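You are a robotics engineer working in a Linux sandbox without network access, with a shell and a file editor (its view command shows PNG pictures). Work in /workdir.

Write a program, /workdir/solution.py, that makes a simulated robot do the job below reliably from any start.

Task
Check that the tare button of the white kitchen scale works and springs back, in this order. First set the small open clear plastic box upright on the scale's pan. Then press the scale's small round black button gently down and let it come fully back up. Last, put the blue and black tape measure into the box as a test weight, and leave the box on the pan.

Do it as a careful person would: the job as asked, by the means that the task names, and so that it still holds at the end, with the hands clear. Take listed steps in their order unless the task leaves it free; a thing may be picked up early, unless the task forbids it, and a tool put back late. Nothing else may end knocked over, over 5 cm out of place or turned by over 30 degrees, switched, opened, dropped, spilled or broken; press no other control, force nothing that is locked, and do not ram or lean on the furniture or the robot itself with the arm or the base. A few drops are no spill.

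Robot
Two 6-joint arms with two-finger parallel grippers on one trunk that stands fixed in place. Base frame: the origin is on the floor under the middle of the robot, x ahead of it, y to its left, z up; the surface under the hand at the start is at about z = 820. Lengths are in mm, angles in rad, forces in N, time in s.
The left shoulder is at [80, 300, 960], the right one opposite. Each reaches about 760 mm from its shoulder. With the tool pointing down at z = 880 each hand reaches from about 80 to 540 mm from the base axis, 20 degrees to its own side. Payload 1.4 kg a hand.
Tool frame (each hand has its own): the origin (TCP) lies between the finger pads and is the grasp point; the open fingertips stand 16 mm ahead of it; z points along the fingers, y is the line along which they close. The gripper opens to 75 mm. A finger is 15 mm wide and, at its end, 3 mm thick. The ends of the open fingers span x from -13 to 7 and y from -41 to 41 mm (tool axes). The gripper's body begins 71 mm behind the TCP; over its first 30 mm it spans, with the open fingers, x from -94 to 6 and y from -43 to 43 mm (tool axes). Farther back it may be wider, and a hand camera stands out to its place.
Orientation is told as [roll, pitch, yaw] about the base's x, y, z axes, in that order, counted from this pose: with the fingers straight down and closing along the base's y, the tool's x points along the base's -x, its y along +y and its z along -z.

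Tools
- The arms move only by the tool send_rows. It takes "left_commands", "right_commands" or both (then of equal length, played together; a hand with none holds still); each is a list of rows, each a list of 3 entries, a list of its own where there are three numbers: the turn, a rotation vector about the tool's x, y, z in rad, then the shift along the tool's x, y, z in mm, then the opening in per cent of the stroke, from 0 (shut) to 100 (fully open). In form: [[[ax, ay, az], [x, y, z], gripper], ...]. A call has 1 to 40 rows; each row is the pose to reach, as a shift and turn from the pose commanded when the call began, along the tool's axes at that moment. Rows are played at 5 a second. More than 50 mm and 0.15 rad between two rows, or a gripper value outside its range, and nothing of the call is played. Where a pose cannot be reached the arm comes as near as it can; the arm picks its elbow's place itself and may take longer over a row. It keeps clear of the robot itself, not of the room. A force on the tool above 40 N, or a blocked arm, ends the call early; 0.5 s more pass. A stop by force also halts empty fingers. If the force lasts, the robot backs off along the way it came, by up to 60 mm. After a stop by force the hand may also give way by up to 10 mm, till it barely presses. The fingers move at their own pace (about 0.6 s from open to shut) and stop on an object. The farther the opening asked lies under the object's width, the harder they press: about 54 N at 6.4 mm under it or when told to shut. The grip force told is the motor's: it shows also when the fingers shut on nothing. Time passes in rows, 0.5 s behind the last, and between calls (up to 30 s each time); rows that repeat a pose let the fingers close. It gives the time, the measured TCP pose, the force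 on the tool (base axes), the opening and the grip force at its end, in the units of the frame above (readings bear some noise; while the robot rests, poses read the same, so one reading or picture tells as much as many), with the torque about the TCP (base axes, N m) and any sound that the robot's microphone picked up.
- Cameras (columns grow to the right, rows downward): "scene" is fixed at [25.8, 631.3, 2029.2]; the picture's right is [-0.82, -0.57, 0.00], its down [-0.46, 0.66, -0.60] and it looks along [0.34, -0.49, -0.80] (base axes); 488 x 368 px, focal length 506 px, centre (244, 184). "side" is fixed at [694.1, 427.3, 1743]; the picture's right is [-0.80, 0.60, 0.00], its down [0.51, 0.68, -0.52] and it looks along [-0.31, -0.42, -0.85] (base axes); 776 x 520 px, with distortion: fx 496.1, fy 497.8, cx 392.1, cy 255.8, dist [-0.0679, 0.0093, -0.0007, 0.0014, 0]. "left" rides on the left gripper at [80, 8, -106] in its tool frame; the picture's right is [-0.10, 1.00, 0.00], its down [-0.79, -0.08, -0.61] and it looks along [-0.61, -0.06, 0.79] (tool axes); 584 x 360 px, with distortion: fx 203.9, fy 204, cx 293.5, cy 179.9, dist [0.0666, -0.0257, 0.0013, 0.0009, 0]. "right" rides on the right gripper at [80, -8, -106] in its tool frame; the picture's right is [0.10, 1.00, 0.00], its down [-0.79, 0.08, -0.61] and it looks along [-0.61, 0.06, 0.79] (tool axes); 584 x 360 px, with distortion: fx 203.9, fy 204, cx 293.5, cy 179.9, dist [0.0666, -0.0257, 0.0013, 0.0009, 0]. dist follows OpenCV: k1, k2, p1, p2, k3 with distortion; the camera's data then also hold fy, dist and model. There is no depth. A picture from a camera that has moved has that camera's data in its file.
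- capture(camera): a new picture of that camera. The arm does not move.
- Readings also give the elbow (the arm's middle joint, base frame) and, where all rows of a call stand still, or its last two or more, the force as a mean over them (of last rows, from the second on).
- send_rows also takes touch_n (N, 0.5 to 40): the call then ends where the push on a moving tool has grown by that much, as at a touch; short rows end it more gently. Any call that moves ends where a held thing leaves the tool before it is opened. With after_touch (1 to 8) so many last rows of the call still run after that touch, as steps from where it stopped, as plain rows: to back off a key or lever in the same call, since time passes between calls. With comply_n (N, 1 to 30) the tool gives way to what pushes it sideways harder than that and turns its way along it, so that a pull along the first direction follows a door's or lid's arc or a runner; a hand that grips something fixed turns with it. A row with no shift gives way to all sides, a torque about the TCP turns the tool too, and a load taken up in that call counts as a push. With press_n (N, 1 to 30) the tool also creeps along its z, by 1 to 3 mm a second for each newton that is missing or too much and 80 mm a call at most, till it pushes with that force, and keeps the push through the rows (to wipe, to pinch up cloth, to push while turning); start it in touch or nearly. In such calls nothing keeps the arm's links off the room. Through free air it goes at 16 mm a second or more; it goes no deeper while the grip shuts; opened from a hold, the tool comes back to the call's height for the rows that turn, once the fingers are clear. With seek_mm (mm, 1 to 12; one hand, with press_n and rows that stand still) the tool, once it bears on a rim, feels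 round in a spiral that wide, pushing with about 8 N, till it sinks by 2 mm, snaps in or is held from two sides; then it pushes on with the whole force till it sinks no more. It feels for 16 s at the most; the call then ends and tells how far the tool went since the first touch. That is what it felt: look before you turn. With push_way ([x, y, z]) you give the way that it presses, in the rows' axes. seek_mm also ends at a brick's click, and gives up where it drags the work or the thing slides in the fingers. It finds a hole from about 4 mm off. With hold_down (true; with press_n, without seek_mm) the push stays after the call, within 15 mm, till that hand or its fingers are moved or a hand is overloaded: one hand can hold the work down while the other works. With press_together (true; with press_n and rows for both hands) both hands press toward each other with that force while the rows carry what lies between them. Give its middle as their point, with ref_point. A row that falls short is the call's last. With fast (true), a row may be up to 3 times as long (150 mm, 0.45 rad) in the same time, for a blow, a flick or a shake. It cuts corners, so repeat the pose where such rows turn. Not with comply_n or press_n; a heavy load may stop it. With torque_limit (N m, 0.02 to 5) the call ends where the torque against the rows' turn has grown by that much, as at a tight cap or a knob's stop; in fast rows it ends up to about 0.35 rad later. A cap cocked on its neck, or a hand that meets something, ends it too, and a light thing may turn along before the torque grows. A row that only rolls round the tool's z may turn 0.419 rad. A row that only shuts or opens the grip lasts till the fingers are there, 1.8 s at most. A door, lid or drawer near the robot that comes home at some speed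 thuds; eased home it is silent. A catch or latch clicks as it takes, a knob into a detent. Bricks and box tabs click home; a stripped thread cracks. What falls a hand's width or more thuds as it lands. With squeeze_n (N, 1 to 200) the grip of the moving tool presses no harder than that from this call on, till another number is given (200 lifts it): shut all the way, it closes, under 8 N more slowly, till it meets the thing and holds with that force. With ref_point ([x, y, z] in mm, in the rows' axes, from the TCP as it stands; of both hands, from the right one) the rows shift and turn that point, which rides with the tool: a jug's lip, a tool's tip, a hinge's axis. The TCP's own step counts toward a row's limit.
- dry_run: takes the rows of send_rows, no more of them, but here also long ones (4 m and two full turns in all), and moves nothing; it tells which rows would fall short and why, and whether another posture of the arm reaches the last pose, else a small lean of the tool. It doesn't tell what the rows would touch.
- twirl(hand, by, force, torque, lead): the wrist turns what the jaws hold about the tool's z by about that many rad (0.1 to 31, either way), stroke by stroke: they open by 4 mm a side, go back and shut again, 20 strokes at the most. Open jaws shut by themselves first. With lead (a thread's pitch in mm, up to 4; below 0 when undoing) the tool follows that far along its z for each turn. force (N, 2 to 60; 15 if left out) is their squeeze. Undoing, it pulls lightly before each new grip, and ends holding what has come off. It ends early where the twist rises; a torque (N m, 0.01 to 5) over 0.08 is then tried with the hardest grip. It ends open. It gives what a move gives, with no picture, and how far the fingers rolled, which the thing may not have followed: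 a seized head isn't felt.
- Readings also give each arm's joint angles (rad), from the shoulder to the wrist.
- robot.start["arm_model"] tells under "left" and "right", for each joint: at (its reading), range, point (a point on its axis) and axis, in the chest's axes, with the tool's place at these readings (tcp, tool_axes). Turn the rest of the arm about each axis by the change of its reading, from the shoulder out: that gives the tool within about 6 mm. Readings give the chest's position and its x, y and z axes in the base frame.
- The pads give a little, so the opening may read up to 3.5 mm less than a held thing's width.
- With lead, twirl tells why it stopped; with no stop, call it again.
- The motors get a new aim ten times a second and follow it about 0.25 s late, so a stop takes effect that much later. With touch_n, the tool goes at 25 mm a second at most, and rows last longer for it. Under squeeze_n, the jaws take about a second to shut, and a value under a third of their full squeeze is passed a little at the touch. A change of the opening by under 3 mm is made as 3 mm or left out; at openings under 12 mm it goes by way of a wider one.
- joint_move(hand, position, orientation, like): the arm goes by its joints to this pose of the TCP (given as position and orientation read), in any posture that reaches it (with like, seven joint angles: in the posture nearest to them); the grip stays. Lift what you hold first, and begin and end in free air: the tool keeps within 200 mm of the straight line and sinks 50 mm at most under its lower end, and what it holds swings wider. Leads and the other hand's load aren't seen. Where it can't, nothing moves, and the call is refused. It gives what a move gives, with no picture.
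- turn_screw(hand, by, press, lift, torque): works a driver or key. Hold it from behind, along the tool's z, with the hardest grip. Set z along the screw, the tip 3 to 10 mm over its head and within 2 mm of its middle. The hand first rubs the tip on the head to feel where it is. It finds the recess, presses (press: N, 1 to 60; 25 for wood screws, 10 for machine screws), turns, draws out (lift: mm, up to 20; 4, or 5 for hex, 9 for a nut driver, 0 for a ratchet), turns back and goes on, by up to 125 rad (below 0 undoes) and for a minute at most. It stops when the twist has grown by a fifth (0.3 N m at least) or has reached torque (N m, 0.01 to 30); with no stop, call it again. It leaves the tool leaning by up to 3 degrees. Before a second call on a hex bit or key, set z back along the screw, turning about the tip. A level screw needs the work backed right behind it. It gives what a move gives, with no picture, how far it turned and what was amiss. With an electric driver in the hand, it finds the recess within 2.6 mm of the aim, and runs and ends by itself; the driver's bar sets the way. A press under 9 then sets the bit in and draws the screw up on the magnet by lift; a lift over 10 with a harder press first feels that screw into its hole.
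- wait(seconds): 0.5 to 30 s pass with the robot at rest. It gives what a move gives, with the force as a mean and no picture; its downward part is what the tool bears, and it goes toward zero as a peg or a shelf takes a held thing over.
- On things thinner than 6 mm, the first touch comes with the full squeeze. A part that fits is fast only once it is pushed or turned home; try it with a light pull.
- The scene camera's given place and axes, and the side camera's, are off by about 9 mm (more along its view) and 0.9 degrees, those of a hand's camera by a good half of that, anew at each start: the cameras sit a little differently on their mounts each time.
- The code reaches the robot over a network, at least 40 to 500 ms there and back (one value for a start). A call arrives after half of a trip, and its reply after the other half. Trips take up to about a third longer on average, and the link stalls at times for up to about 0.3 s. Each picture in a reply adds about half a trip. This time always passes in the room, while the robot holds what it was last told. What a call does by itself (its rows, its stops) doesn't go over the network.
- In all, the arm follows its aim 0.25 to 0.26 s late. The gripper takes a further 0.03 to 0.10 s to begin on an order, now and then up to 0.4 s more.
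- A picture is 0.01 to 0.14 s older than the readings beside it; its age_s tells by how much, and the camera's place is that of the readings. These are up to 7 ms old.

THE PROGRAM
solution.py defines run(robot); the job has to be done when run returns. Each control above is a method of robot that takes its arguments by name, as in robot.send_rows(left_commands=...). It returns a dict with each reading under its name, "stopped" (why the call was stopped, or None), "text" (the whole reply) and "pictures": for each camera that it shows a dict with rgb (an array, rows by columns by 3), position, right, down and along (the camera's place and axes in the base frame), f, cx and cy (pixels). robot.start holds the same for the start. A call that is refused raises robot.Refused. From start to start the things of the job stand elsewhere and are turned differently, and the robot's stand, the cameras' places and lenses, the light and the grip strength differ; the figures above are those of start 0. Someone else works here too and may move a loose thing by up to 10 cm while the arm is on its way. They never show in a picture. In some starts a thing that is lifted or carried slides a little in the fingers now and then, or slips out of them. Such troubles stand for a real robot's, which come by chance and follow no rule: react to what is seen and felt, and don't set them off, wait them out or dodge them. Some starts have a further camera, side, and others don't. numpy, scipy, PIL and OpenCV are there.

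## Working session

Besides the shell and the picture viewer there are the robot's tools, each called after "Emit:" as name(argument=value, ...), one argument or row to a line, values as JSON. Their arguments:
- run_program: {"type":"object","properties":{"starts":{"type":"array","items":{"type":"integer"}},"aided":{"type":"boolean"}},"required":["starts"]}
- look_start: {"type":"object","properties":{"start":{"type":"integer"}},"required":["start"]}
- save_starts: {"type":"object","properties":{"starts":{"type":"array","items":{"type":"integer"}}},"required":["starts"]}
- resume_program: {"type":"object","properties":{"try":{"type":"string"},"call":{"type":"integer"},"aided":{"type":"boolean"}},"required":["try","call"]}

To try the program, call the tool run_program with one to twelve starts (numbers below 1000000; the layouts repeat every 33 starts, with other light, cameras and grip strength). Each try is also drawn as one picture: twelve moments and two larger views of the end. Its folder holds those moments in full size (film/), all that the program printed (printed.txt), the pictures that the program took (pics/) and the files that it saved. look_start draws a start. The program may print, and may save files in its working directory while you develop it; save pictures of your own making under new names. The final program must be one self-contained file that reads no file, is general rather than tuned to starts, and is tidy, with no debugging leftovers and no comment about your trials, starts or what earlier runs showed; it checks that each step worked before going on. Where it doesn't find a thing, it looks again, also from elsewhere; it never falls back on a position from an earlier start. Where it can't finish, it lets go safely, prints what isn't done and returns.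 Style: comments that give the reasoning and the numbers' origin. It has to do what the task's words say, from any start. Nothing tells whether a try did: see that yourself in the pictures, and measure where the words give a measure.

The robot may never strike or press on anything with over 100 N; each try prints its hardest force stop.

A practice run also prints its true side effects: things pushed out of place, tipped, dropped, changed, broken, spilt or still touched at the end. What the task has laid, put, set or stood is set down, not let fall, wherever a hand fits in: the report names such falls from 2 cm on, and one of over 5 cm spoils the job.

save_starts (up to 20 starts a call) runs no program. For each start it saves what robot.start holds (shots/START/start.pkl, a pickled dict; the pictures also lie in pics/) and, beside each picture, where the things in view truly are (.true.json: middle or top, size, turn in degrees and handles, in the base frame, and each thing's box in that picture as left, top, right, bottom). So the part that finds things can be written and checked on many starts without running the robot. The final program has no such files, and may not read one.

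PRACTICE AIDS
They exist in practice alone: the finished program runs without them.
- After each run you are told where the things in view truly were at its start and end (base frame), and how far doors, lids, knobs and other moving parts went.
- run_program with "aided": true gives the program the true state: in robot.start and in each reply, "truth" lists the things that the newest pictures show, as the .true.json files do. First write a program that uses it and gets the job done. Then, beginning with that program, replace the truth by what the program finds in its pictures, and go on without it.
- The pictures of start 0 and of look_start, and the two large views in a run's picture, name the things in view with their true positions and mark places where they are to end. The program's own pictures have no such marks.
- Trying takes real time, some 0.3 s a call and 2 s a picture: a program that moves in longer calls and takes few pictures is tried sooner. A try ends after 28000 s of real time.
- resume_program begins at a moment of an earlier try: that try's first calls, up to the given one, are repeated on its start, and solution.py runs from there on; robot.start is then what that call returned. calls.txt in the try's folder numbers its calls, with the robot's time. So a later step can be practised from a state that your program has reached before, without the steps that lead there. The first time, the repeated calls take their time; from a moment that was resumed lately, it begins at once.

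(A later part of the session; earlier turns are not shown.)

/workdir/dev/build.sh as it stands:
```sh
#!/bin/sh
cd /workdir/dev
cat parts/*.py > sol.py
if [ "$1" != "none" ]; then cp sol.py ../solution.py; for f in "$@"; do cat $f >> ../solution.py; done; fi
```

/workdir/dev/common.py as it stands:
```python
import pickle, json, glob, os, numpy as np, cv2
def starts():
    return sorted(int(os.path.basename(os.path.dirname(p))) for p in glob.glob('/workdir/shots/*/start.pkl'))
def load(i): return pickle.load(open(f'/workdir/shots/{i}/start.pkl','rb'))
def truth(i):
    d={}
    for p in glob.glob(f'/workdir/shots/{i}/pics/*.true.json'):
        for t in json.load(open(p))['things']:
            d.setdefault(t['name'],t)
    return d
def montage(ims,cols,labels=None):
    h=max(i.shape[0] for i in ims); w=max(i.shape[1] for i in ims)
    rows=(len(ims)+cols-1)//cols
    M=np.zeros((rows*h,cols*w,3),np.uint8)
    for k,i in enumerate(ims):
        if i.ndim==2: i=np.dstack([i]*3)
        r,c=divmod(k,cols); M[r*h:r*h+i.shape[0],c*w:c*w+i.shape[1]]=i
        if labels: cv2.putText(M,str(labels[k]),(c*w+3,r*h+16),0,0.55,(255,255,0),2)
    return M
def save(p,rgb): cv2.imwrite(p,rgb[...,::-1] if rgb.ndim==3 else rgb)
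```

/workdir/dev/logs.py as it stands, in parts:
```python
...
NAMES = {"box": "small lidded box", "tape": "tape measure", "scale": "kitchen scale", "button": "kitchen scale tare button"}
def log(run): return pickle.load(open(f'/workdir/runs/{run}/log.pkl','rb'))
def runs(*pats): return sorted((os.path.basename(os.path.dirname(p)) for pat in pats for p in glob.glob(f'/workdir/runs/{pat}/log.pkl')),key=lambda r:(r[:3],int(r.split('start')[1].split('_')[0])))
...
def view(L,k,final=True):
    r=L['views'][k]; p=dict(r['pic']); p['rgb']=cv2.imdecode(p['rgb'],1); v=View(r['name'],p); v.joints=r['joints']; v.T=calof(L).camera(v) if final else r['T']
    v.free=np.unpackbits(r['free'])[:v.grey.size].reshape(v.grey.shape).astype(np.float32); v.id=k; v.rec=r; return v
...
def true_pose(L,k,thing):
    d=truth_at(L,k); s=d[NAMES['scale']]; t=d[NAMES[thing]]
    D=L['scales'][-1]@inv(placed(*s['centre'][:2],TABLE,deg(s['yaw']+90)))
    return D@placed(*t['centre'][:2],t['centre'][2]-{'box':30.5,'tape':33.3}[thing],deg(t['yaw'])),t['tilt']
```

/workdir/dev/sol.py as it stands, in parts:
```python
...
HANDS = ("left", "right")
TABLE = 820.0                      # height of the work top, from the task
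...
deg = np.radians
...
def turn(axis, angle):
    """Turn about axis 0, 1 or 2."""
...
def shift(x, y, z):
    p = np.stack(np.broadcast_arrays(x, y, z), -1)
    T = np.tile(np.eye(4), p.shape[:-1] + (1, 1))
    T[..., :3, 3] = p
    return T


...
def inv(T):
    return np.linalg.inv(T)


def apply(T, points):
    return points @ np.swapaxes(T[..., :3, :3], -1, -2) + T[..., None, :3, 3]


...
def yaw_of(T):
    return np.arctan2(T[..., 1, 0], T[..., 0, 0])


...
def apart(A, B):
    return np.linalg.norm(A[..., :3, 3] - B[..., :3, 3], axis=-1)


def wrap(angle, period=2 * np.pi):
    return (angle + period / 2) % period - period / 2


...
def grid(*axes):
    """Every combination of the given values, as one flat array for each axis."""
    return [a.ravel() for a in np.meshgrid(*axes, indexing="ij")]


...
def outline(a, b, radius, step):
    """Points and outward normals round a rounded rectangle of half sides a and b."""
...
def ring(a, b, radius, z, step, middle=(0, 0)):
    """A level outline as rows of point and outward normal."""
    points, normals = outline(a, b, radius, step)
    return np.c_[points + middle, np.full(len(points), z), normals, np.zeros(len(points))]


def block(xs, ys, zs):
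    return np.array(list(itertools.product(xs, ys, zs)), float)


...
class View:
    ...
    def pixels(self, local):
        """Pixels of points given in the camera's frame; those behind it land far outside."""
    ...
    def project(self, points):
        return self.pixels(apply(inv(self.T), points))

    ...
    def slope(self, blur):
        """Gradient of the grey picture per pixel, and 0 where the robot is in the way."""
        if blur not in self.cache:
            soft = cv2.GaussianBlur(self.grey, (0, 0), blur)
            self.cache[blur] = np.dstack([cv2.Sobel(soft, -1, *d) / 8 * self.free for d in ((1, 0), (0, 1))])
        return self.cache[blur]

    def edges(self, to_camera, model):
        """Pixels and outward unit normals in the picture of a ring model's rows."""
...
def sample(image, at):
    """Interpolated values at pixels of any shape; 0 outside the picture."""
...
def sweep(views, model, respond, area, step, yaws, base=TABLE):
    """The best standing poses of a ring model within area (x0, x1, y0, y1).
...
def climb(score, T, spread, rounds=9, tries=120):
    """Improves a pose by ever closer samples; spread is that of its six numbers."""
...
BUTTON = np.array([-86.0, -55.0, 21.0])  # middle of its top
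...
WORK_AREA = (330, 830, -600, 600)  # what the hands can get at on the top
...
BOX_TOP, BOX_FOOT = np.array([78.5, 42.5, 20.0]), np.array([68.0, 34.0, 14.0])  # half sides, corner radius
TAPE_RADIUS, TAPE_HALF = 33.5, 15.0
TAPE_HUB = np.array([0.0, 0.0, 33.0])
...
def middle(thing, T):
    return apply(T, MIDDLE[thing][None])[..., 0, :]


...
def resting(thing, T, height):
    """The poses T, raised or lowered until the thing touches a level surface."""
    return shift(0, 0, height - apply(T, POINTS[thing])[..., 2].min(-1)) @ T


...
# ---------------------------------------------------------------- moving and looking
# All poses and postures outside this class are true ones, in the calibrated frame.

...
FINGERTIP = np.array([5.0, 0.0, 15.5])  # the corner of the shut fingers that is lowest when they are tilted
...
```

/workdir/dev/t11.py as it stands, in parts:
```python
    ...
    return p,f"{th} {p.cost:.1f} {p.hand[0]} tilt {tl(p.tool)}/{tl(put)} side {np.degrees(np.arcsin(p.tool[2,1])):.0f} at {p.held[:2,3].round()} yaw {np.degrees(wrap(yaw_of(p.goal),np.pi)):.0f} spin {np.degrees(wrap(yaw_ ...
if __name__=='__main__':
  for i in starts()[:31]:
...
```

View /workdir/dev/z.png

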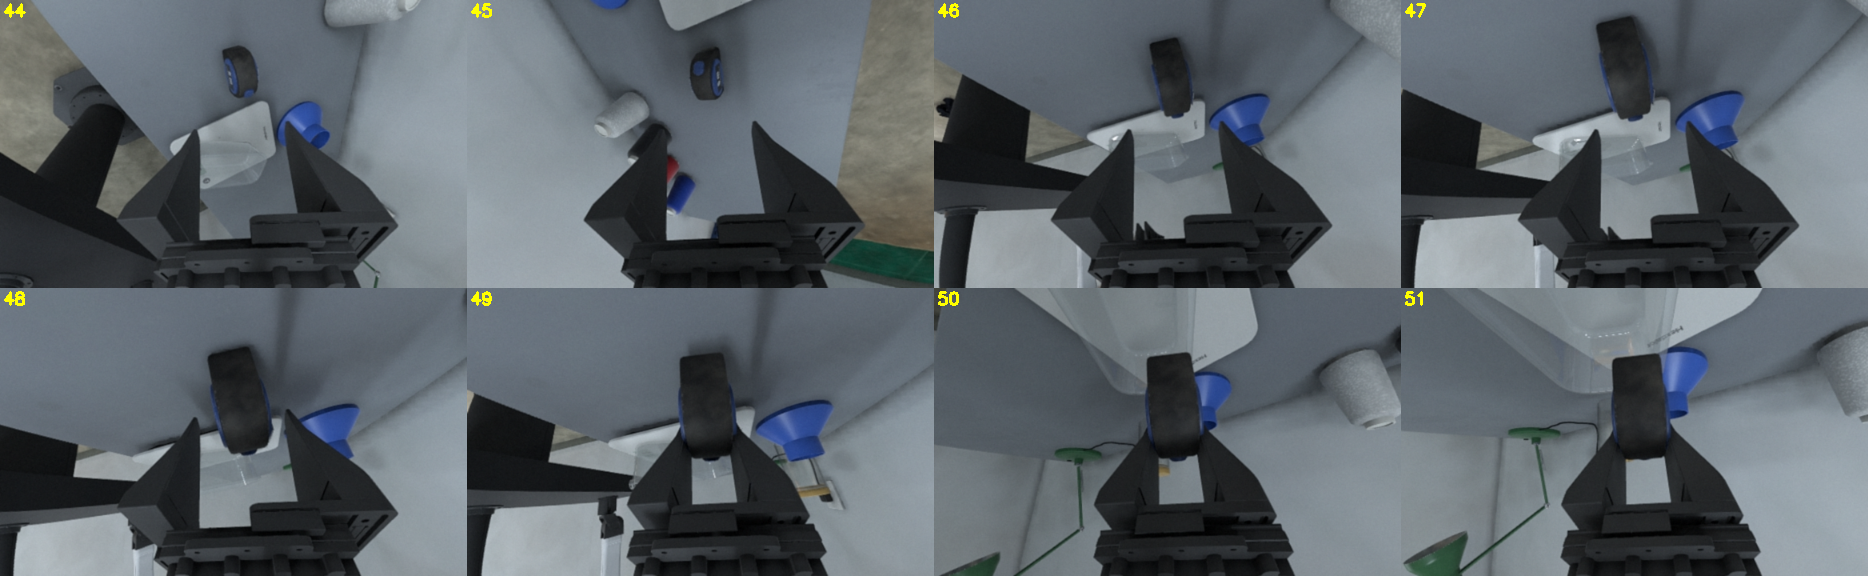

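```bash
cd /workdir/dev; cat > moved.py <<'E'
from logs import *
for r in runs(*sys.argv[1:]):
    L=log(r); last={}; out=[]
    for k,v in enumerate(L['views']):
        for t in v['truth'] or []:
            if 'yaw' not in t or 'centre' not in t or t['name']=='thread cone': continue
            now=np.r_[t['centre'],t['yaw']]; p=last.get(t['name']); last[t['name']]=now
            if p is not None and (np.linalg.norm((now-p)[:3])>4 or abs(wrap(now[3]-p[3],360))>3) and 'move' not in v['stack'][:1]:
                out.append(f"{k}:{'/'.join(v['stack'][:2])} {t['name'][:9]} {now-p}")
    print(r,out)
E
python moved.py '005*' '006*'; for r in ../runs/006*; do echo $r $(grep -E 'move (box|tape)' $r/notes.txt | sed -E 's/refine ([0-9]+) move (\w+) true-guess (\[[^]]*\]) (\S+) tilt (\S+) (\S+).*/\3/' | tr -s ' ' | tr '\n' ' '); done
```

```text
005_start0 ['22:_look4/move small lid [-8.  1. 27.  0.]', '23:_look4/move small lid [  9. 311.  10.  31.]', '24:_look4/move small lid [  1.  10. -16.   1.]', '44:_look4/move tape meas [-10.  -1.  16.   0.]', '45:_look4/move tape meas [   4. -252.   91.   -4.]', '46:_look4/move tape meas [  5. -13. -84.   0.]']
005_start1 ['22:_look4/move small lid [-3.  0. 20.  0.]', '23:_look4/move small lid [-14. 236.  31. -55.]', '24:_look4/move small lid [  3.   5. -32. 359.]', '44:_look4/move tape meas [-12.   2.  10.   0.]', '45:_look4/move tape meas [ -53. -217.  101.  350.]', '46:_look4/move tape meas [  5.  -8. -88.   0.]']
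005_start2 ['22:_look4/move small lid [-7.  2. 17.  1.]', '23:_look4/move small lid [ 32. 244.  35.   0.]', '24:_look4/move small lid [ -1.   3. -31.  -1.]', '44:_look4/move tape meas [-11.  -7.   6.   1.]', '45:_look4/move tape meas [  45. -172.   83.    3.]', '46:_look4/move tape meas [  9.  -1. -64.   1.]']
006_start3 ['20:_look4/take small lid [57.  3.  0.  0.]', '24:_look4/move small lid [-6.  0.  5. -1.]', '25:_look4/move small lid [-11. 289.  42.  46.]', '26:_look4/move small lid [  6.   8. -24.   1.]', '27:_look4/move small lid [ 0.  1. -5.  1.]', '58:_look4/move tape meas [-11.  -1.   3.  -1.]', '59:_look4/move tape meas [  21. -243.  112.  296.]', '60:_look4/move tape meas [  5.  -7. -92.  -1.]']
006_start4 ['23:_look4/move small lid [-4.  4. 23. -1.]', '24:_look4/move small lid [-50. 233.  29. -27.]', '25:_look4/move small lid [  0.   0. -33.  -1.]', '29:_look4/press small lid [-42.  -1.   0.   0.]', '49:_look4/move tape meas [-10.   2.  19.  -1.]', '50:_look4/move tape meas [ -35. -151.   85.   66.]', '51:_look4/move small lid [ 8. -4.  1.  0.]', '51:_look4/move tape meas [ 32. -18. -25.   2.]']
006_start5 ['23:_look4/move small lid [-1. -1. 26.  0.]', '24:_look4/move small lid [-21. 232.  20. 305.]', '25:_look4/move small lid [  0.   2. -27.  -1.]', '54:_look4/move tape meas [-14.   4.   5.   0.]', '55:_look4/move tape meas [ 107. -165.  107.  -12.]', '56:_look4/move tape meas [  3.  -6. -88.  -1.]']
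006_start6 ['23:_look4/move small lid [-5. -1. 25.  0.]', '24:_look4/move small lid [ 70. 251.  30.  28.]', '25:_look4/move small lid [ -5.   4. -36.   1.]', '54:_look4/move tape meas [-9.  0. 16.  0.]', '55:_look4/move tape meas [ -14. -332.   93.   38.]', '56:_look4/move tape meas [  7.  -9. -85.   1.]']
006_start7 ['23:_look4/move small lid [-6.  2. 18.  0.]', '24:_look4/move small lid [  0. 212.  34. -13.]', '25:_look4/move small lid [  1.   3. -33.  -2.]', '49:_look4/move tape meas [-14.   3.   3.   0.]', '50:_look4/move tape meas [ -33. -220.  107.   -9.]', '51:_look4/move tape meas [  5.  -9. -88.   0.]']
006_start8 ['23:_look4/move small lid [-4.  0. 17.  0.]', '24:_look4/move small lid [ -5. 250.  33. -58.]', '25:_look4/move small lid [  0.   5. -30.   0.]', '53:_look4/move tape meas [-11.  -1.  15.   0.]', '54:_look4/move tape meas [  78. -246.  102.  -39.]', '55:_look4/move tape meas [  0.  -6. -93.  -1.]']
006_start9 ['23:_look4/move small lid [-6. -1. 16.  0.]', '24:_look4/move small lid [  24.  305.   39. -326.]', '25:_look4/move small lid [ -4.   5. -36.   1.]', '60:_look4/move tape meas [-8. -1. 20.  0.]', '61:_look4/move tape meas [ 141. -263.   86.  -63.]', '62:_look4/move tape meas [  7. -10. -82.   0.]']
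006_start10 ['23:_look4/move small lid [-4.  1. 24.  0.]', '24:_look4/move small lid [ 47. 200.  33. -47.]', '25:_look4/move small lid [  0.   2. -38.  -1.]', '50:_look4/move tape meas [-16.   4.   9.  -1.]', '51:_look4/move tape meas [  84. -214.  108.   25.]', '52:_look4/move tape meas [  0.  -6. -94.   1.]']
006_start11 ['23:_look4/move small lid [-6.  1. 23.  0.]', '24:_look4/move small lid [ 86. 313.  32.   4.]', '25:_look4/move small lid [ -1.   7. -33.   0.]', '26:_look4/move small lid [ 1.  1. -4.  0.]', '52:_look4/move tape meas [-13.   0.  10.   0.]', '53:_look4/move tape meas [ -93. -132.   93.   34.]', '54:_look4/move tape meas [  9.  -5. -79.   1.]']
006_start12 ['23:_look4/move small lid [-4. -1. 27. -1.]', '24:_look4/move small lid [ 78. 222.  24.  14.]', '25:_look4/move small lid [ -1.   6. -32.   1.]', '54:_look4/move tape meas [-17.  -2.   5.  -1.]', '55:_look4/move tape meas [  -4. -316.  106.  -75.]', '56:_look4/move tape meas [ -2. -14. -88.  -2.]']
006_start13 ['20:_look4/take small lid [27. 66.  0.  0.]', '24:_look4/move small lid [-3. -1. 23.  0.]', '25:_look4/move small lid [-67. 187.  26. -38.]', '26:_look4/move small lid [  1.   2. -28.  -1.]', '54:_look4/move tape meas [-9.  3. 11.  1.]', '55:_look4/move tape meas [  80. -277.   83.   42.]', '56:_look4/move tape meas [ 16. -16. -71.   1.]']
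006_start14 ['23:_look4/move small lid [-5. -1. 23.  0.]', '24:_look4/move small lid [-61. 239.  20. -12.]', '25:_look4/move small lid [  4.   3. -25.  -1.]', '51:_look4/move tape meas [-12.   5.  11.   0.]', '52:_look4/move tape meas [  30. -149.  105.   46.]', '53:_look4/move tape meas [  5.  -7. -92.   0.]']
../runs/006_start10 [2. 0.8 2.9] [ 0.9 -1.5 2.4] [ 1. -2.4 3.1] [ 2. -2. -0.5] [ 0.2 -0.3 3. ] [1.3 0.1 0.3] [-0.5 -0.2 1.1] [ 1. -3. 0.]
../runs/006_start11 [1.3 2.2 3.7] [4. 1.1 0.2] [2. 2.4 1.6] [ 6.1 5.9 -0.5] [-1.4 0.9 0.9] [0.8 3.2 1.7] [ 1.2 2.5 -2.4] [7. 0.8 0. ]
../runs/006_start12 [ 0.9 0.1 -0.2] [ 0.6 -3.2 -1. ] [ 1.3 -2.4 -0.6] [ 3. 0. -0.5] [-1.2 -0.1 1.5] [1. 4.3 0.4] [1.1 3.7 0.5] [ 4. -1. 0.]
../runs/006_start13 [ 1.5 -1.8 4. ] [ 1. -3.1 3.5] [ 1. -1.9 4.2] [ 1. -2. -0.5] [ 2.2 -0.2 1.7] [ 2.9 1.3 -13.2] [ 0.8 1. -11.6] [13.9 -9.1 0. ]
../runs/006_start14 [-0.5 -0.8 -1.1] [ 2.2 -2.7 -1.6] [ 2.2 -3.3 -0.8] [ 5. -2.1 -0.5] [ 1.1 -0.7 3.6] [ 1.9 -0.4 2.7] [ 1.2 -1.3 2.9] [ 1. -3. 0.]
../runs/006_start3 [-1.8 2. -5.3] [-2.4 -3.3 -6.1] [-1.9 -3.8 -6.4] [ 3. 0.1 -0.5] [ 2.9 -3.7 1.4] [ 2.1 -2.8 1.7] [ 1.8 -3.1 2.5] [ 4. -4.6 0. ]
../runs/006_start4 [-0.4 4.6 -1. ] [-0.8 3.3 -2.6] [-0.5 3.7 -1.3] [ 1. 4. -0.5] [-0.1 0.2 4.1] [-0.2 -0.2 2.5] [-0.5 2. 8.4]
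../runs/006_start5 [ 3.1 -1.1 3.2] [ 1.3 -0.4 1.4] [ 1.2 -0.3 2. ] [ 1. -0. -0.5] [ 0.8 -0.7 -4. ] [ 2.5 0.4 -4.9] [ 2.6 1.3 -5.4] [ 7. -2. 0.]
../runs/006_start6 [ 2.3 -0.3 2.7] [-0. -0.1 0.5] [ 0.5 -0.8 1.5] [ 1. 0. -0.5] [1.3 0.3 6.2] [-1.4 0.7 5.4] [-1.8 -0.8 4.7] [-2. -2. 0.]
../runs/006_start7 [1.8 3.4 1.8] [ 1.3 -0.4 1.4] [1.8 0.3 1.8] [ 2. 0. -0.5] [-0.9 -0.1 -0.8] [ 0.6 0.9 -2.1] [-0.3 1.3 -2.6] [ 5. -3. 0.]
../runs/006_start8 [ 2.7 -0.2 2.3] [ 2.7 0.4 -0.3] [ 2.2 0.4 -1.1] [ 4. 3.1 -0.5] [ 2. -2. 3.2] [0.7 0.2 4.2] [ 2. -0.5 3.8] [ 2. -2. 0.]
../runs/006_start9 [2.1 0.7 3.1] [ 1. -2. -0.1] [ 1.5 -3.2 -0.4] [ 2. -1. -0.5] [ 2.5 -0.1 2.6] [ 2.1 1.1 -4.9] [ 1.8 0.4 -4.5] [ 7. -2.9 0. ]
```

```bash
cd /workdir/dev
python - <<'E'
from logs import *
import re
for r in runs('006*'):
    L=log(r); pr=[n for n in L['notes'] if n.startswith('press')][2:-1]; s=''
    for n in pr:
        now=float(re.search(r'now (\S+)',n).group(1)); tip=np.array(re.search(r'tip \[([^]]*)\]',n).group(1).split(),float); f=float(n.split('] [')[1].split(',')[-1])
        if r[4:] in('start3','start9') or now>0: s+=f" {f:.1f}:{now:.1f}"+('*' if 'heard' in n else '')+(f"({tip[0]:.0f},{tip[2]:.0f})" if r[4:] in('start3','start9') else '')
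    print(r[4:],s)
ims=[];lab=[]
for r in runs('006*'):
    L=log(r); k=[int(n.split()[1]) for n in L['notes'] if n.startswith('press') and 'heard' in n][0]; v=view(L,k); T=L['views'][k]['tools'][v.name]
    u=v.project(apply(T,FINGERTIP[None]))[0]; b=v.project(apply(L['scales'][-1],BUTTON[None]))[0]; K=5
    im=cv2.warpAffine(v.rgb,np.array([[K,0,150-u[0]*K],[0,K,150-u[1]*K]]),(300,300),flags=cv2.INTER_CUBIC); cv2.circle(im,(150,150),3,(255,0,0),-1); cv2.circle(im,tuple(((b-u)*K+150).astype(int).tolist()),3,(0,255,0),-1); ims.append(im); lab.append(r[9:]+v.name[0])
save('z.png',montage(ims,6,lab))
E
```

```text
start3  1.0:-0.0(-1,8) 1.4:-0.0(-0,8) 1.8:-0.0(0,8) 1.8:-0.0(-0,5) 1.7:-0.0(-0,2) 1.8:-0.0(-0,1) 2.3:0.5(1,-0) 3.4:1.1*(0,-1) 3.4:1.4(0,-2) 3.9:1.5(1,-2) 4.8:2.0(2,-2) 4.9:1.7(2,-2) 5.2:1.9(3,-2) 5.7:2.0(3,-2) 6.5:2.0(3,-2) 6.4:2.0(4,-3) 6.1:1.9(5,-2) 6.8:2.0(5,-3) 7.1:2.0(6,-3) 7.5:2.0(6,-3)
start4  2.4:0.2 3.1:1.0* 4.3:1.2 4.8:1.6 6.0:2.0 7.5:2.0
start5  2.1:0.1 2.2:0.3 2.9:1.4* 3.9:2.0 4.7:2.0 4.8:2.0 4.4:2.0 6.3:2.0 6.3:2.0 7.5:2.0
start6  2.7:0.1 3.3:0.2 3.6:0.8* 4.2:1.3 5.1:1.7 5.9:2.0 7.2:2.0 8.2:2.0 9.8:2.0
start7  3.0:0.2 3.8:0.7 4.7:1.3* 5.5:2.0 6.4:2.0 8.0:2.0 9.4:2.0
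start8  2.5:0.3 3.1:0.6 4.2:1.2* 5.0:1.7 5.6:2.0 6.8:2.0 8.0:2.0 7.7:2.0 8.8:2.0 10.1:2.0
start9  -0.4:-0.0(-1,5) 0.2:-0.0(-1,5) 1.3:-0.0(-0,6) 1.5:-0.0(0,5) 1.6:-0.0(0,4) 1.9:-0.0(1,3) 1.6:0.1(0,0) 2.1:0.2(0,0) 2.9:-0.0(1,0) 3.1:0.6(1,-0) 3.5:0.8*(1,-1) 4.3:1.5(2,-1) 4.7:2.0(2,-2) 5.4:2.0(3,-2) 5.9:2.0(4,-2) 7.0:2.0(4,-2) 6.8:2.0(5,-2) 6.9:2.0(6,-2) 7.2:2.0(6,-2) 7.6:2.0(7,-2) 7.8:2.0(8,-2) 8.2:2.0(8,-2) 8.5:2.0(9,-2)
start10  2.7:0.3 3.9:0.9* 4.4:1.2 5.1:1.8 6.2:2.0 7.0:2.0 8.7:2.0
start11  2.5:0.1 3.2:0.8 3.5:1.4* 5.3:2.0 6.5:2.0 7.7:2.0 7.6:2.0 9.4:2.0
start12  2.0:0.2 1.8:0.3 3.1:1.2* 3.4:1.4 4.6:1.8 4.2:1.8 5.2:2.0 6.0:2.0 6.7:2.0 7.2:2.0 8.2:2.0
start13  2.6:0.2 2.4:0.3 3.6:1.6* 3.8:1.7 4.8:2.0 5.7:2.0 7.4:2.0 7.8:2.0 8.8:2.0
start14  3.2:0.2 2.7:0.4 3.9:1.1* 4.7:1.8 5.7:2.0 6.4:2.0 8.0:2.0 8.8:2.0
```

View /workdir/dev/z.png

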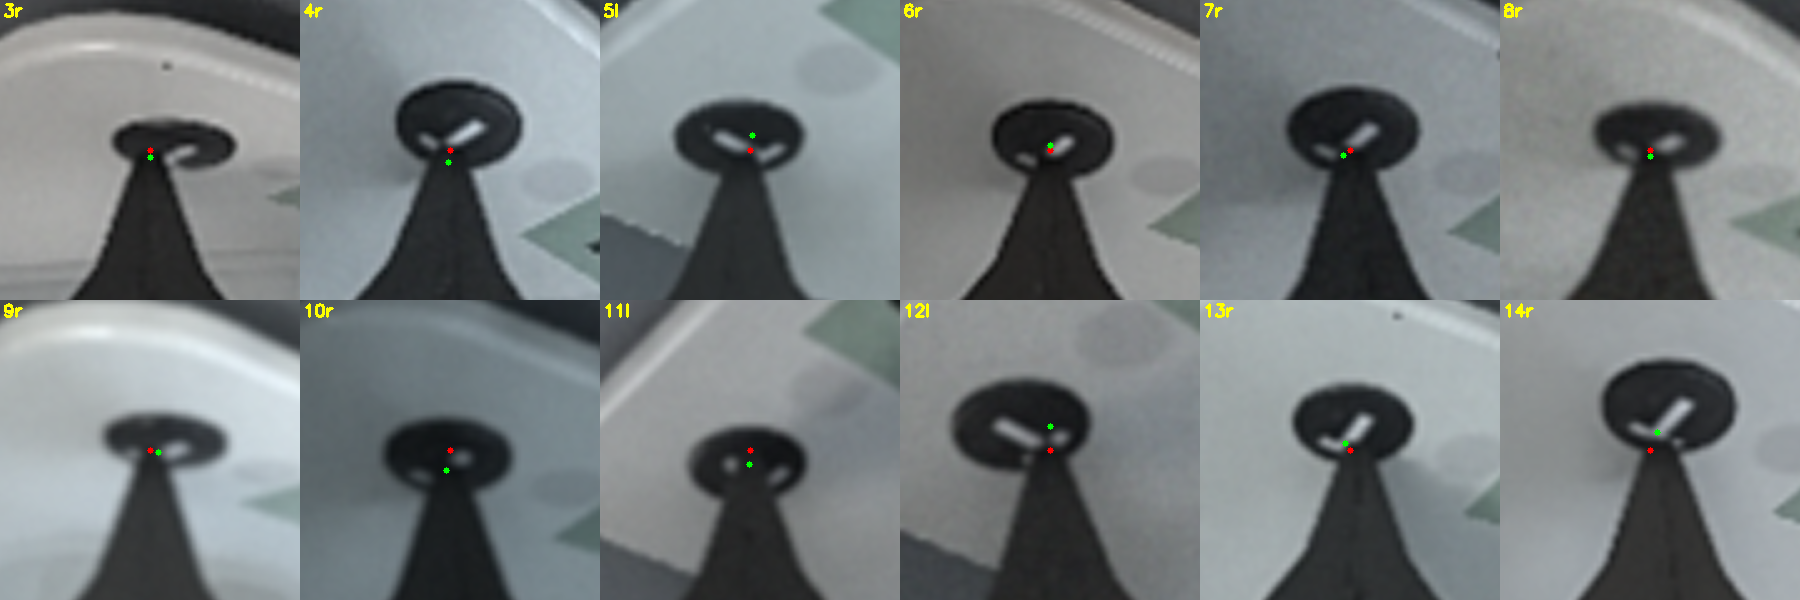

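```bash
cd /workdir/dev; cat > e1.py <<'E'
from logs import *
# box: compare responses
def coh(view,at,normal,blur=1.0,sm=1.5,k=3):
    key=('J',blur,sm)
    if key not in view.cache:
        gx,gy=np.moveaxis(view.slope(blur),-1,0); J=cv2.GaussianBlur(np.dstack([gx*gx-gy*gy,2*gx*gy,gx*gx+gy*gy]),(0,0),sm)
        view.cache[key]=J[...,:2]/(J[...,2:]+k*np.percentile(J[...,2][view.free>0],30)+.05)
    J=sample(view.cache[key],at); nx,ny=normal[...,0],normal[...,1]
    return J[...,0]*(nx*nx-ny*ny)+J[...,1]*2*nx*ny
def ridge(view,at,normal,blur=1.6,k=4):
    key=('H',blur)
    if key not in view.cache:
        g=cv2.GaussianBlur(view.grey,(0,0),blur); H=np.dstack([cv2.Sobel(g,-1,*d) for d in((2,0),(1,1),(0,2))])/4*view.free[...,None]
        m=np.sqrt(H[...,0]**2+2*H[...,1]**2+H[...,2]**2); view.cache[key]=-H/(m+k*np.percentile(m[view.free>0],30)+.02)[...,None]
    H=sample(view.cache[key],at); nx,ny=normal[...,0],normal[...,1]
    a=H[...,0]*nx*nx+2*H[...,1]*nx*ny+H[...,2]*ny*ny; b=H[...,0]+H[...,2]-a
    return a-np.abs(b)
if __name__=='__main__':
  G={}
  for r in runs('006*'):
    L=log(r)
    for k,rec in enumerate(L['views']):
        st=rec['stack']; T,tilt=true_pose(L,k,'box')
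        if tilt>1 or NAMES['box'] not in [t['name'] for t in rec['truth']]: continue
        z=T[2,3]-TABLE; g=('fixed' if rec['name'] not in HANDS else 'cal' if 'calibrate' in st else 'find' if '_find' in st else 'take' if 'take' in st else 'move' if 'move' in st else 'press')+('P' if z>10 else '')
        if g=='pressP' and L['views'][k-1]['stack'][1]=='press': continue
        v=view(L,k); 
        if sample(v.free,v.project(apply(T,ring(*BOX_TOP,58,6)[:,:3]))).mean()<.6: continue
        row=[]
        for fn in (coh,ridge):
            for model in ([ring(78.5+d,42.5+d,20+d,58.5,6) for d in (-9,-6,-3,0,3,6,9)]+[ring(68+d,34+d,14+d,2,6) for d in (-9,-6,-3,0,3,6,9)]):
                at,n=v.edges(inv(v.T)@T,model); row.append(fn(v,at,n).sum()/max(sample(v.free,at).sum(),1))
        G.setdefault(g,[]).append(row)
  np.set_printoptions(precision=2)
  for g,R in G.items():
    m=np.mean(R,0).reshape(4,7); print(g,len(R),'\n coh rim',m[0],'foot',m[1],'\n rid rim',m[2],'foot',m[3])
E
python e1.py
```

```text
fixed 23 
 coh rim [0.45 0.59 0.69 0.74 0.75 0.7  0.56] foot [0.41 0.48 0.52 0.55 0.55 0.49 0.37] 
 rid rim [-0.32 -0.16  0.23  0.36 -0.05 -0.44 -0.47] foot [-0.25 -0.18 -0.03 -0.02 -0.21 -0.33 -0.3 ]
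cal 79 
 coh rim [0.52 0.59 0.66 0.7  0.72 0.7  0.63] foot [0.46 0.5  0.51 0.5  0.48 0.41 0.33] 
 rid rim [-0.    0.09  0.25  0.29  0.07 -0.24 -0.39] foot [-0.17 -0.19 -0.18 -0.14 -0.17 -0.21 -0.21]
find 24 
 coh rim [0.3  0.55 0.78 0.86 0.84 0.71 0.42] foot [0.4  0.53 0.6  0.62 0.64 0.54 0.36] 
 rid rim [-0.22 -0.15  0.02  0.12 -0.12 -0.47 -0.32] foot [-0.29 -0.21 -0.05  0.02 -0.09 -0.31 -0.33]
take 38 
 coh rim [0.29 0.4  0.51 0.59 0.62 0.5  0.34] foot [0.28 0.36 0.44 0.48 0.46 0.34 0.2 ] 
 rid rim [-0.17 -0.13 -0.05 -0.02 -0.1  -0.2  -0.25] foot [-0.22 -0.17 -0.1  -0.07 -0.1  -0.13 -0.17]
moveP 48 
 coh rim [0.2  0.27 0.39 0.51 0.57 0.53 0.39] foot [0.13 0.19 0.27 0.35 0.36 0.29 0.21] 
 rid rim [-0.18 -0.19 -0.17 -0.01  0.04 -0.14 -0.22] foot [-0.12 -0.15 -0.15 -0.23 -0.14 -0.09 -0.08]
findP 51 
 coh rim [0.2  0.39 0.59 0.69 0.7  0.59 0.41] foot [0.33 0.41 0.47 0.5  0.49 0.41 0.28] 
 rid rim [-0.17 -0.21 -0.08  0.21 -0.17 -0.33 -0.32] foot [-0.07 -0.11 -0.3  -0.27 -0.07 -0.01 -0.08]
pressP 3 
 coh rim [0.22 0.31 0.47 0.63 0.72 0.59 0.46] foot [0.14 0.26 0.4  0.53 0.53 0.35 0.22] 
 rid rim [-0.27 -0.31 -0.02  0.23  0.11  0.04 -0.14] foot [-0.11 -0.19 -0.37 -0.39 -0.05  0.02  0.02]
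takeP 15 
 coh rim [0.38 0.39 0.4  0.41 0.42 0.41 0.39] foot [0.34 0.39 0.41 0.42 0.42 0.4  0.36] 
 rid rim [-0.17 -0.12 -0.12 -0.13 -0.14 -0.17 -0.2 ] foot [-0.26 -0.27 -0.27 -0.22 -0.15 -0.09 -0.07]
```

```bash
cd /workdir/dev; cat > parts/45_seeing.py <<'E'
# ---------------------------------------------------------------- finding them
# The clear box is brighter than the top and darker than the scale, so only the
# direction of its faint edges is used: those of its rim and of its foot.

BOX_EDGES = np.vstack([ring(80, 44, 21.5, 58.5, 7), ring(69.5, 35.5, 15.5, 2, 11)])


def lined_up(view, at, normal):
    """From -1 to 1: whether the edges at these pixels lie square to the normals."""
    if "lines" not in view.cache:
        u, v = np.moveaxis(view.slope(1.0), -1, 0)
        tensor = cv2.GaussianBlur(np.dstack([u * u - v * v, 2 * u * v, u * u + v * v]), (0, 0), 1.5)
        grain = 3 * np.percentile(tensor[..., 2][view.free > 0], 30) + 0.05
        view.cache["lines"] = tensor[..., :2] / (tensor[..., 2:] + grain) * view.free[..., None]
    lines, u, v = sample(view.cache["lines"], at), normal[..., 0], normal[..., 1]
    return lines[..., 0] * (u * u - v * v) + lines[..., 1] * 2 * u * v


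def box_match(view, T):
    """How well the box at poses T matches the picture (up to 1), and what share of it is in view."""
    at, normal = view.edges(inv(view.T) @ T, BOX_EDGES)
    shown = sample(view.free, at).mean(-1)
    return lined_up(view, at, normal).mean(-1) / (shown + 0.02), shown


def tape_skin(grow, step=6.0):
    """Points on the tape measure's case, grown by some mm, and their normals times the area each stands for."""
    radius, half = TAPE_RADIUS + grow, TAPE_HALF + grow
    x, z = grid(*[np.linspace(-1, 1, 10) * radius * 0.9] * 2)
    inside = np.hypot(x, np.maximum(z, 0)) < radius
    rows = [np.c_[x, 0 * x + s * half, z, 0 * x, 0 * x + s * (radius / 5) ** 2, 0 * x][inside] for s in (-1, 1)]
    for corner, side in ((radius, 1), (0, -1)):  # round above the hub, square below it
        points, normals = outline(radius, radius, corner, step)
        band = np.c_[points[:, 0], 0 * points[:, 0], points[:, 1], normals[:, 0], 0 * points[:, 0], normals[:, 1]]
        band = band[side * band[:, 2] > 0] * [1, 1, 1, *[step * half / 2] * 3]
        rows += [band + [0, y * half, 0, 0, 0, 0] for y in (-0.75, -0.25, 0.25, 0.75)]
    return np.vstack(rows) + [*TAPE_HUB, 0, 0, 0]


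TAPE_SKIN, TAPE_HALO = tape_skin(0), tape_skin(6)
TAPE_DISC = np.hypot(*(TAPE_SKIN[:, :3] - TAPE_HUB)[:, ::2].T) < 26


def tape_colours(view):
    """For each pixel: dark in red (as both the black and the blue are), blue, and in view."""
    if "colours" not in view.cache:
        rgb = cv2.GaussianBlur(view.rgb.astype(np.float32), (0, 0), 0.8)
        # The top around the scale gives the picture's brightness and colour cast.
        at = view.project(block(np.arange(460, 760, 10), np.arange(-450, 450, 10), [TABLE]))
        top = sample(rgb, at)[sample(view.free, at) > 0.99]
        red, _, blue = np.moveaxis(rgb / (np.median(top if len(top) > 20 else rgb.reshape(-1, 3), axis=0) + 1), -1, 0)
        tint = np.clip(((blue - red) / (blue + red + 0.15) - 0.08) / 0.15, 0, 1)
        dark = np.maximum(np.clip((0.85 - red) / 0.25, 0, 1), tint)
        view.cache["colours"] = np.dstack([dark, tint, np.ones_like(dark)]) * view.free[..., None]
    return view.cache["colours"]


def tape_match(view, T):
    """As box_match. The case must be dark against what is round it, and its discs bluer than the rest."""
    to_camera, sums = inv(view.T) @ T, []
    for skin in (TAPE_HALO, TAPE_SKIN):
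        points = apply(to_camera, skin[:, :3])
        facing = -(points * (skin[:, 3:] @ np.swapaxes(to_camera[..., :3, :3], -1, -2))).sum(-1)
        area = facing.clip(0) / np.linalg.norm(points, axis=-1) ** 3
        seen = sample(tape_colours(view), view.pixels(points)) * area[..., None]
        sums.append(seen.sum(-2))
    halo, case, disc = sums[0] - sums[1], sums[1], seen[..., TAPE_DISC, :].sum(-2)
    whole = area.sum(-1) + 1e-9

    def mean(part, channel, doubt):
        return part[..., channel] / (part[..., 2].clip(0) + doubt * whole)

    match = (mean(case, 0, 0.02) - np.clip(mean(halo, 0, 0.02), 0, 1)
             + 0.6 * (mean(disc, 1, 0.05) - mean(case - disc, 1, 0.02)))
    return match, case[..., 2] / whole


MATCH = {"box": box_match, "tape": tape_match}
CHANCE = {"box": 0.25, "tape": 0.3}  # what clutter reaches now and then


def evidence(thing, views, T):
    return sum((match - CHANCE[thing]) * shown for match, shown in (MATCH[thing](view, T) for view in views))


def agreement(thing, views, T):
    """The mean match over the views, and how many whole views that rests on."""
    match, shown = np.transpose([MATCH[thing](view, T) for view in views])
    return match @ shown / (shown.sum() + 1e-6), shown.sum()


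def box_guesses(views, area, base):
    return sweep(views, BOX_EDGES, lined_up, area, 4, deg(np.arange(0, 180, 5)), base)


def tape_guesses(views, area, base):
    """The best of the places whose middle is dark in most views, in each stance."""
    x, y = grid(np.arange(area[0], area[1], 8.0), np.arange(area[2], area[3], 8.0))
    hubs = np.c_[x, y, np.full(len(x), base + 24)]
    dark, _, shown = sum(sample(tape_colours(view), view.project(hubs)) for view in views).T
    near = sum(sample(cv2.blur(tape_colours(view)[..., 1], (9, 9)), view.project(hubs)) for view in views)
    rank = (dark + np.minimum(near, shown / 3)) / (shown + 0.5)
    stances = np.concatenate([turn(2, deg(np.arange(0, 180, 22.5))),
                              resting("tape", turn(2, deg(np.arange(0, 360, 90))) @ turn(0, np.pi / 2) @ shift(*-TAPE_HUB), 0)])
    found = []
    for _ in range(8):
        k = rank.argmax()
        near = np.flatnonzero((np.hypot(x - x[k], y - y[k]) < 25) & (rank > 0.7 * rank[k]))
        poses = (shift(x[near], y[near], base)[:, None] @ stances).reshape(-1, 4, 4)
        if len(poses):
            value = evidence("tape", views, poses)
            found.append((value.max(), poses[value.argmax()]))
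        rank[np.hypot(x - x[k], y - y[k]) < 30] = 0
    return [T for _, T in sorted(found, key=lambda f: -f[0])[:4]]


GUESSES = {"box": box_guesses, "tape": tape_guesses}


def refine(thing, views, T, spread, pivot=None):
    """The best pose near T. spread is that of the six numbers of the pivot, by default level at the thing's middle."""
    pivot = shift(*middle(thing, T)) if pivot is None else pivot
    rest = inv(pivot) @ T
    return climb(lambda P: evidence(thing, views, P @ rest), pivot, spread)[0] @ rest


def locate(thing, views, area, bases=(TABLE,)):
    """Poses of a thing that rests at one of these heights, the best match first."""
    found = [refine(thing, views, T, [5, 5, 0, 0, 0, 0.12]) for base in bases for T in GUESSES[thing](views, area, base)[:3]]
    return sorted(found, key=lambda T: -evidence(thing, views, T))


def around(T, reach):
    return T[0, 3] - reach, T[0, 3] + reach, T[1, 3] - reach, T[1, 3] + reach


E
./build.sh none; cat > e2.py <<'E'
from logs import *
def err(T,G,th): return np.r_[middle(th,T)-middle(th,G),np.degrees(wrap(yaw_of(T)-yaw_of(G),np.pi))]
if __name__=='__main__':
  for r in runs(*sys.argv[1:]):
    L=log(r); ids=[k for k,v in enumerate(L['views']) if 'calibrate' in v['stack']]; V=[view(L,k) for k in ids]; s=r[4:]
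    for th in('box','tape'):
      G,_=true_pose(L,ids[-1],th)
      for nm,vs in(('all',V),('fix',[v for v in V if v.name not in HANDS])):
        t0=time.time(); F=locate(th,vs,WORK_AREA); o=[T for T in F if apart(T,G)>40]
        s+=f" | {th} {nm} {err(F[0],G,th).round()[[0,1,3]]} {agreement(th,vs,F[0])[0]:.2f}/{agreement(th,vs,o[0])[0] if o else 0:.2f} {time.time()-t0:.0f}s"
    print(s)
E
python e2.py '005*' '006*'
```

```text
start0 | box all [-2. -0.  2.] 0.61/0.00 3s | box fix [-0. -1.  0.] 0.74/0.00 1s | tape all [ 106. -317.  -16.] 0.48/0.48 6s | tape fix [  3.  -1. -15.] 0.64/0.57 1s
start1 | box all [-0. -1.  2.] 0.64/0.36 4s | box fix [ 0. -1.  0.] 0.66/0.38 1s | tape all [  58. -236.   81.] 0.45/0.45 6s | tape fix [2. 1. 8.] 0.81/0.56 1s
start2 | box all [0. 0. 3.] 0.66/0.29 4s | box fix [3. 0. 4.] 0.60/0.44 0s | tape all [ 163. -194.   43.] 0.48/0.48 7s | tape fix [-1.  2. -2.] 0.92/0.64 1s
start3 | box all [-2. -1. -0.] 0.65/0.29 4s | box fix [-1. -2.  0.] 0.73/0.00 1s | tape all [-1. -1.  1.] 0.82/0.68 7s | tape fix [ 1.  3. -4.] 0.78/0.66 1s
start4 | box all [-1. -1. -1.] 0.61/0.28 4s | box fix [ 1. -4.  1.] 0.69/0.00 1s | tape all [  79. -195.    3.] 0.47/0.47 6s | tape fix [  81. -198.    7.] 0.53/0.53 1s
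start5 | box all [ 1. -3.  1.] 0.67/0.28 4s | box fix [ 1. -4.  2.] 0.75/0.00 1s | tape all [ 212. -205.   85.] 0.49/0.49 6s | tape fix [-1.  1. -0.] 0.91/0.57 1s
start6 | box all [ 2. -2. -0.] 0.66/0.28 4s | box fix [ 1. -2. -0.] 0.67/0.00 1s | tape all [ 115. -356.  -23.] 0.51/0.51 6s | tape fix [2. 1. 2.] 1.02/0.56 1s
start7 | box all [ 0. -1.  0.] 0.61/0.28 4s | box fix [ 0. -1.  1.] 0.70/0.00 1s | tape all [  78. -245.  -58.] 0.49/0.49 7s | tape fix [-1. -0. -3.] 0.92/0.54 1s
start8 | box all [ 0. -1.  1.] 0.67/0.31 5s | box fix [ 1. -3.  0.] 0.79/0.00 1s | tape all [ 191. -300.   19.] 0.48/0.48 7s | tape fix [ 4.  0. 24.] 0.78/0.46 1s
start9 | box all [-1.  0. -0.] 0.58/0.27 4s | box fix [-2.  0. -1.] 0.62/0.35 1s | tape all [316. 158.  35.] 0.76/0.76 7s | tape fix [ 316. -367.  -85.] 0.53/0.53 1s
start10 | box all [-1. -1.  1.] 0.64/0.27 4s | box fix [ 1. -3.  2.] 0.62/0.43 1s | tape all [ 195. -237.  -36.] 0.49/0.49 6s | tape fix [ 196. -259.  -35.] 0.55/0.55 1s
start11 | box all [149. 332.  90.] 0.29/0.29 4s | box fix [-0. -1. -1.] 0.61/0.38 0s | tape all [  11. -195.  -66.] 0.45/0.45 6s | tape fix [-1.  1. -1.] 0.88/0.00 1s
start12 | box all [ 1. -0.  0.] 0.63/0.32 3s | box fix [1. 0. 0.] 0.60/0.00 0s | tape all [ 100. -361.  -89.] 0.47/0.47 5s | tape fix [ 1.  3. -3.] 0.87/0.57 1s
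start13 | box all [-2. -1. -1.] 0.59/0.28 3s | box fix [ 2. -0. -1.] 0.67/0.00 0s | tape all [ 198. -304.   -7.] 0.47/0.47 5s | tape fix [-0.  2. -4.] 0.90/0.51 1s
start14 | box all [ 1. -2.  0.] 0.59/0.33 3s | box fix [ 8. -3.  2.] 0.61/0.27 0s | tape all [ 139. -175.   -2.] 0.50/0.50 5s | tape fix [ 235. -155.  -19.] 0.63/0.63 1s
```

```bash
cd /workdir/dev; python - <<'E'
s=open('parts/45_seeing.py').read()
i=s.index('CHANCE = {'); j=s.index('def box_guesses')
s=s[:i]+'''CHANCE = 0.25  # the match that clutter reaches now and then


def agreement(thing, views, T):
    """The mean match over the views; drawn toward chance where little of the thing is in view."""
    match, shown = np.moveaxis(np.array([MATCH[thing](view, T) for view in views]), 1, 0)
    return CHANCE + ((match - CHANCE) * shown).sum(0) / (shown.sum(0) + 0.15)


'''+s[j:]
s=s.replace('evidence(','agreement(')
s=s.replace('''    return sweep(views, BOX_EDGES, lined_up, area''','''    def respond(view, at, normal):
        return lined_up(view, at, normal) - 0.4 * sample(view.free, at)

    return sweep(views, BOX_EDGES, respond, area''')
s=s.replace('''             + 0.6 * (mean(disc, 1, 0.05) - mean(case - disc, 1, 0.02)))''','''             + 0.5 * mean(disc, 1, 0.05) - mean(case - disc, 1, 0.02))''')
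open('parts/45_seeing.py','w').write(s)
E
./build.sh none; sed -i 's/agreement(th,vs,F\[0\])\[0\]/agreement(th,vs,F[0])/; s/agreement(th,vs,o\[0\])\[0\]/agreement(th,vs,o[0])/' e2.py; python e2.py '005*' '006*'
```

```text
start0 | box all [-1. -0.  1.] 0.61/0.00 3s | box fix [-0. -1.  0.] 0.71/0.00 0s | tape all [  85. -308.  -19.] 0.25/0.25 5s | tape fix [  3.  -1. -15.] 0.58/0.32 1s
start1 | box all [-0. -1.  0.] 0.64/0.47 3s | box fix [ 0. -1.  0.] 0.63/0.54 0s | tape all [  37. -241.   76.] 0.20/0.20 5s | tape fix [2. 1. 8.] 0.70/0.00 1s
start2 | box all [ 0. -0.  3.] 0.65/0.47 3s | box fix [3. 0. 4.] 0.58/0.43 0s | tape all [  4.   6. -90.] 0.50/0.23 6s | tape fix [-1.  2. -2.] 0.79/0.39 1s
start3 | box all [-2. -1. -0.] 0.64/0.00 4s | box fix [-1. -2.  0.] 0.70/0.00 1s | tape all [-1. -1.  1.] 0.73/0.40 6s | tape fix [ 1.  2. -4.] 0.63/0.44 1s
start4 | box all [-1. -2. -0.] 0.61/0.48 4s | box fix [ 1. -4.  1.] 0.66/0.37 1s | tape all [  59. -190.   -0.] 0.24/0.24 6s | tape fix [  81. -198.    7.] 0.24/0.24 1s
start5 | box all [ 1. -3.  1.] 0.66/0.44 4s | box fix [ 1. -4.  2.] 0.72/0.00 1s | tape all [ 192. -203.   85.] 0.23/0.23 6s | tape fix [-1.  1. -1.] 0.77/0.00 1s
start6 | box all [ 2. -2. -0.] 0.65/0.50 4s | box fix [ 1. -2. -0.] 0.64/0.00 1s | tape all [  90. -363.  -29.] 0.26/0.26 6s | tape fix [2. 1. 2.] 0.90/0.26 1s
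start7 | box all [ 0. -1. -0.] 0.60/0.42 4s | box fix [ 0. -1.  1.] 0.67/0.00 1s | tape all [  56. -253.  -58.] 0.25/0.25 5s | tape fix [-1. -0. -3.] 0.79/0.27 1s
start8 | box all [ 0. -2.  1.] 0.66/0.57 4s | box fix [ 1. -3.  0.] 0.75/0.00 1s | tape all [ 170. -287.   19.] 0.24/0.24 6s | tape fix [ 5. -0. 23.] 0.71/0.38 1s
start9 | box all [-1.  0. -0.] 0.58/0.42 4s | box fix [-2.  0. -1.] 0.60/0.34 1s | tape all [315. 154.  44.] 0.49/0.49 6s | tape fix [-107.  159.  -72.] 0.28/0.28 1s
start10 | box all [-1. -2.  1.] 0.64/0.46 4s | box fix [ 1. -3.  2.] 0.60/0.42 1s | tape all [ 174. -242.  -36.] 0.25/0.25 6s | tape fix [ 189. -250.  -34.] 0.28/0.28 1s
start11 | box all [-1. -2. -0.] 0.59/0.49 4s | box fix [-0. -1. -1.] 0.58/0.39 1s | tape all [  -9. -172.  -65.] 0.22/0.22 6s | tape fix [-1.  1. -1.] 0.75/0.00 1s
start12 | box all [ 0. -1.  0.] 0.62/0.41 4s | box fix [1. 0. 0.] 0.57/0.00 1s | tape all [  79. -356.  -88.] 0.24/0.24 6s | tape fix [ 1.  3. -3.] 0.75/0.00 1s
start13 | box all [-2. -1. -1.] 0.58/0.48 4s | box fix [ 2. -0. -1.] 0.64/0.00 1s | tape all [ 176. -305.   -6.] 0.23/0.23 6s | tape fix [-0.  2. -4.] 0.81/0.23 1s
start14 | box all [ 0. -1.  0.] 0.59/0.00 4s | box fix [ 8. -2.  2.] 0.57/0.41 1s | tape all [ 119. -173.   -8.] 0.26/0.26 5s | tape fix [-190.  498.  -59.] 0.57/0.57 1s
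```

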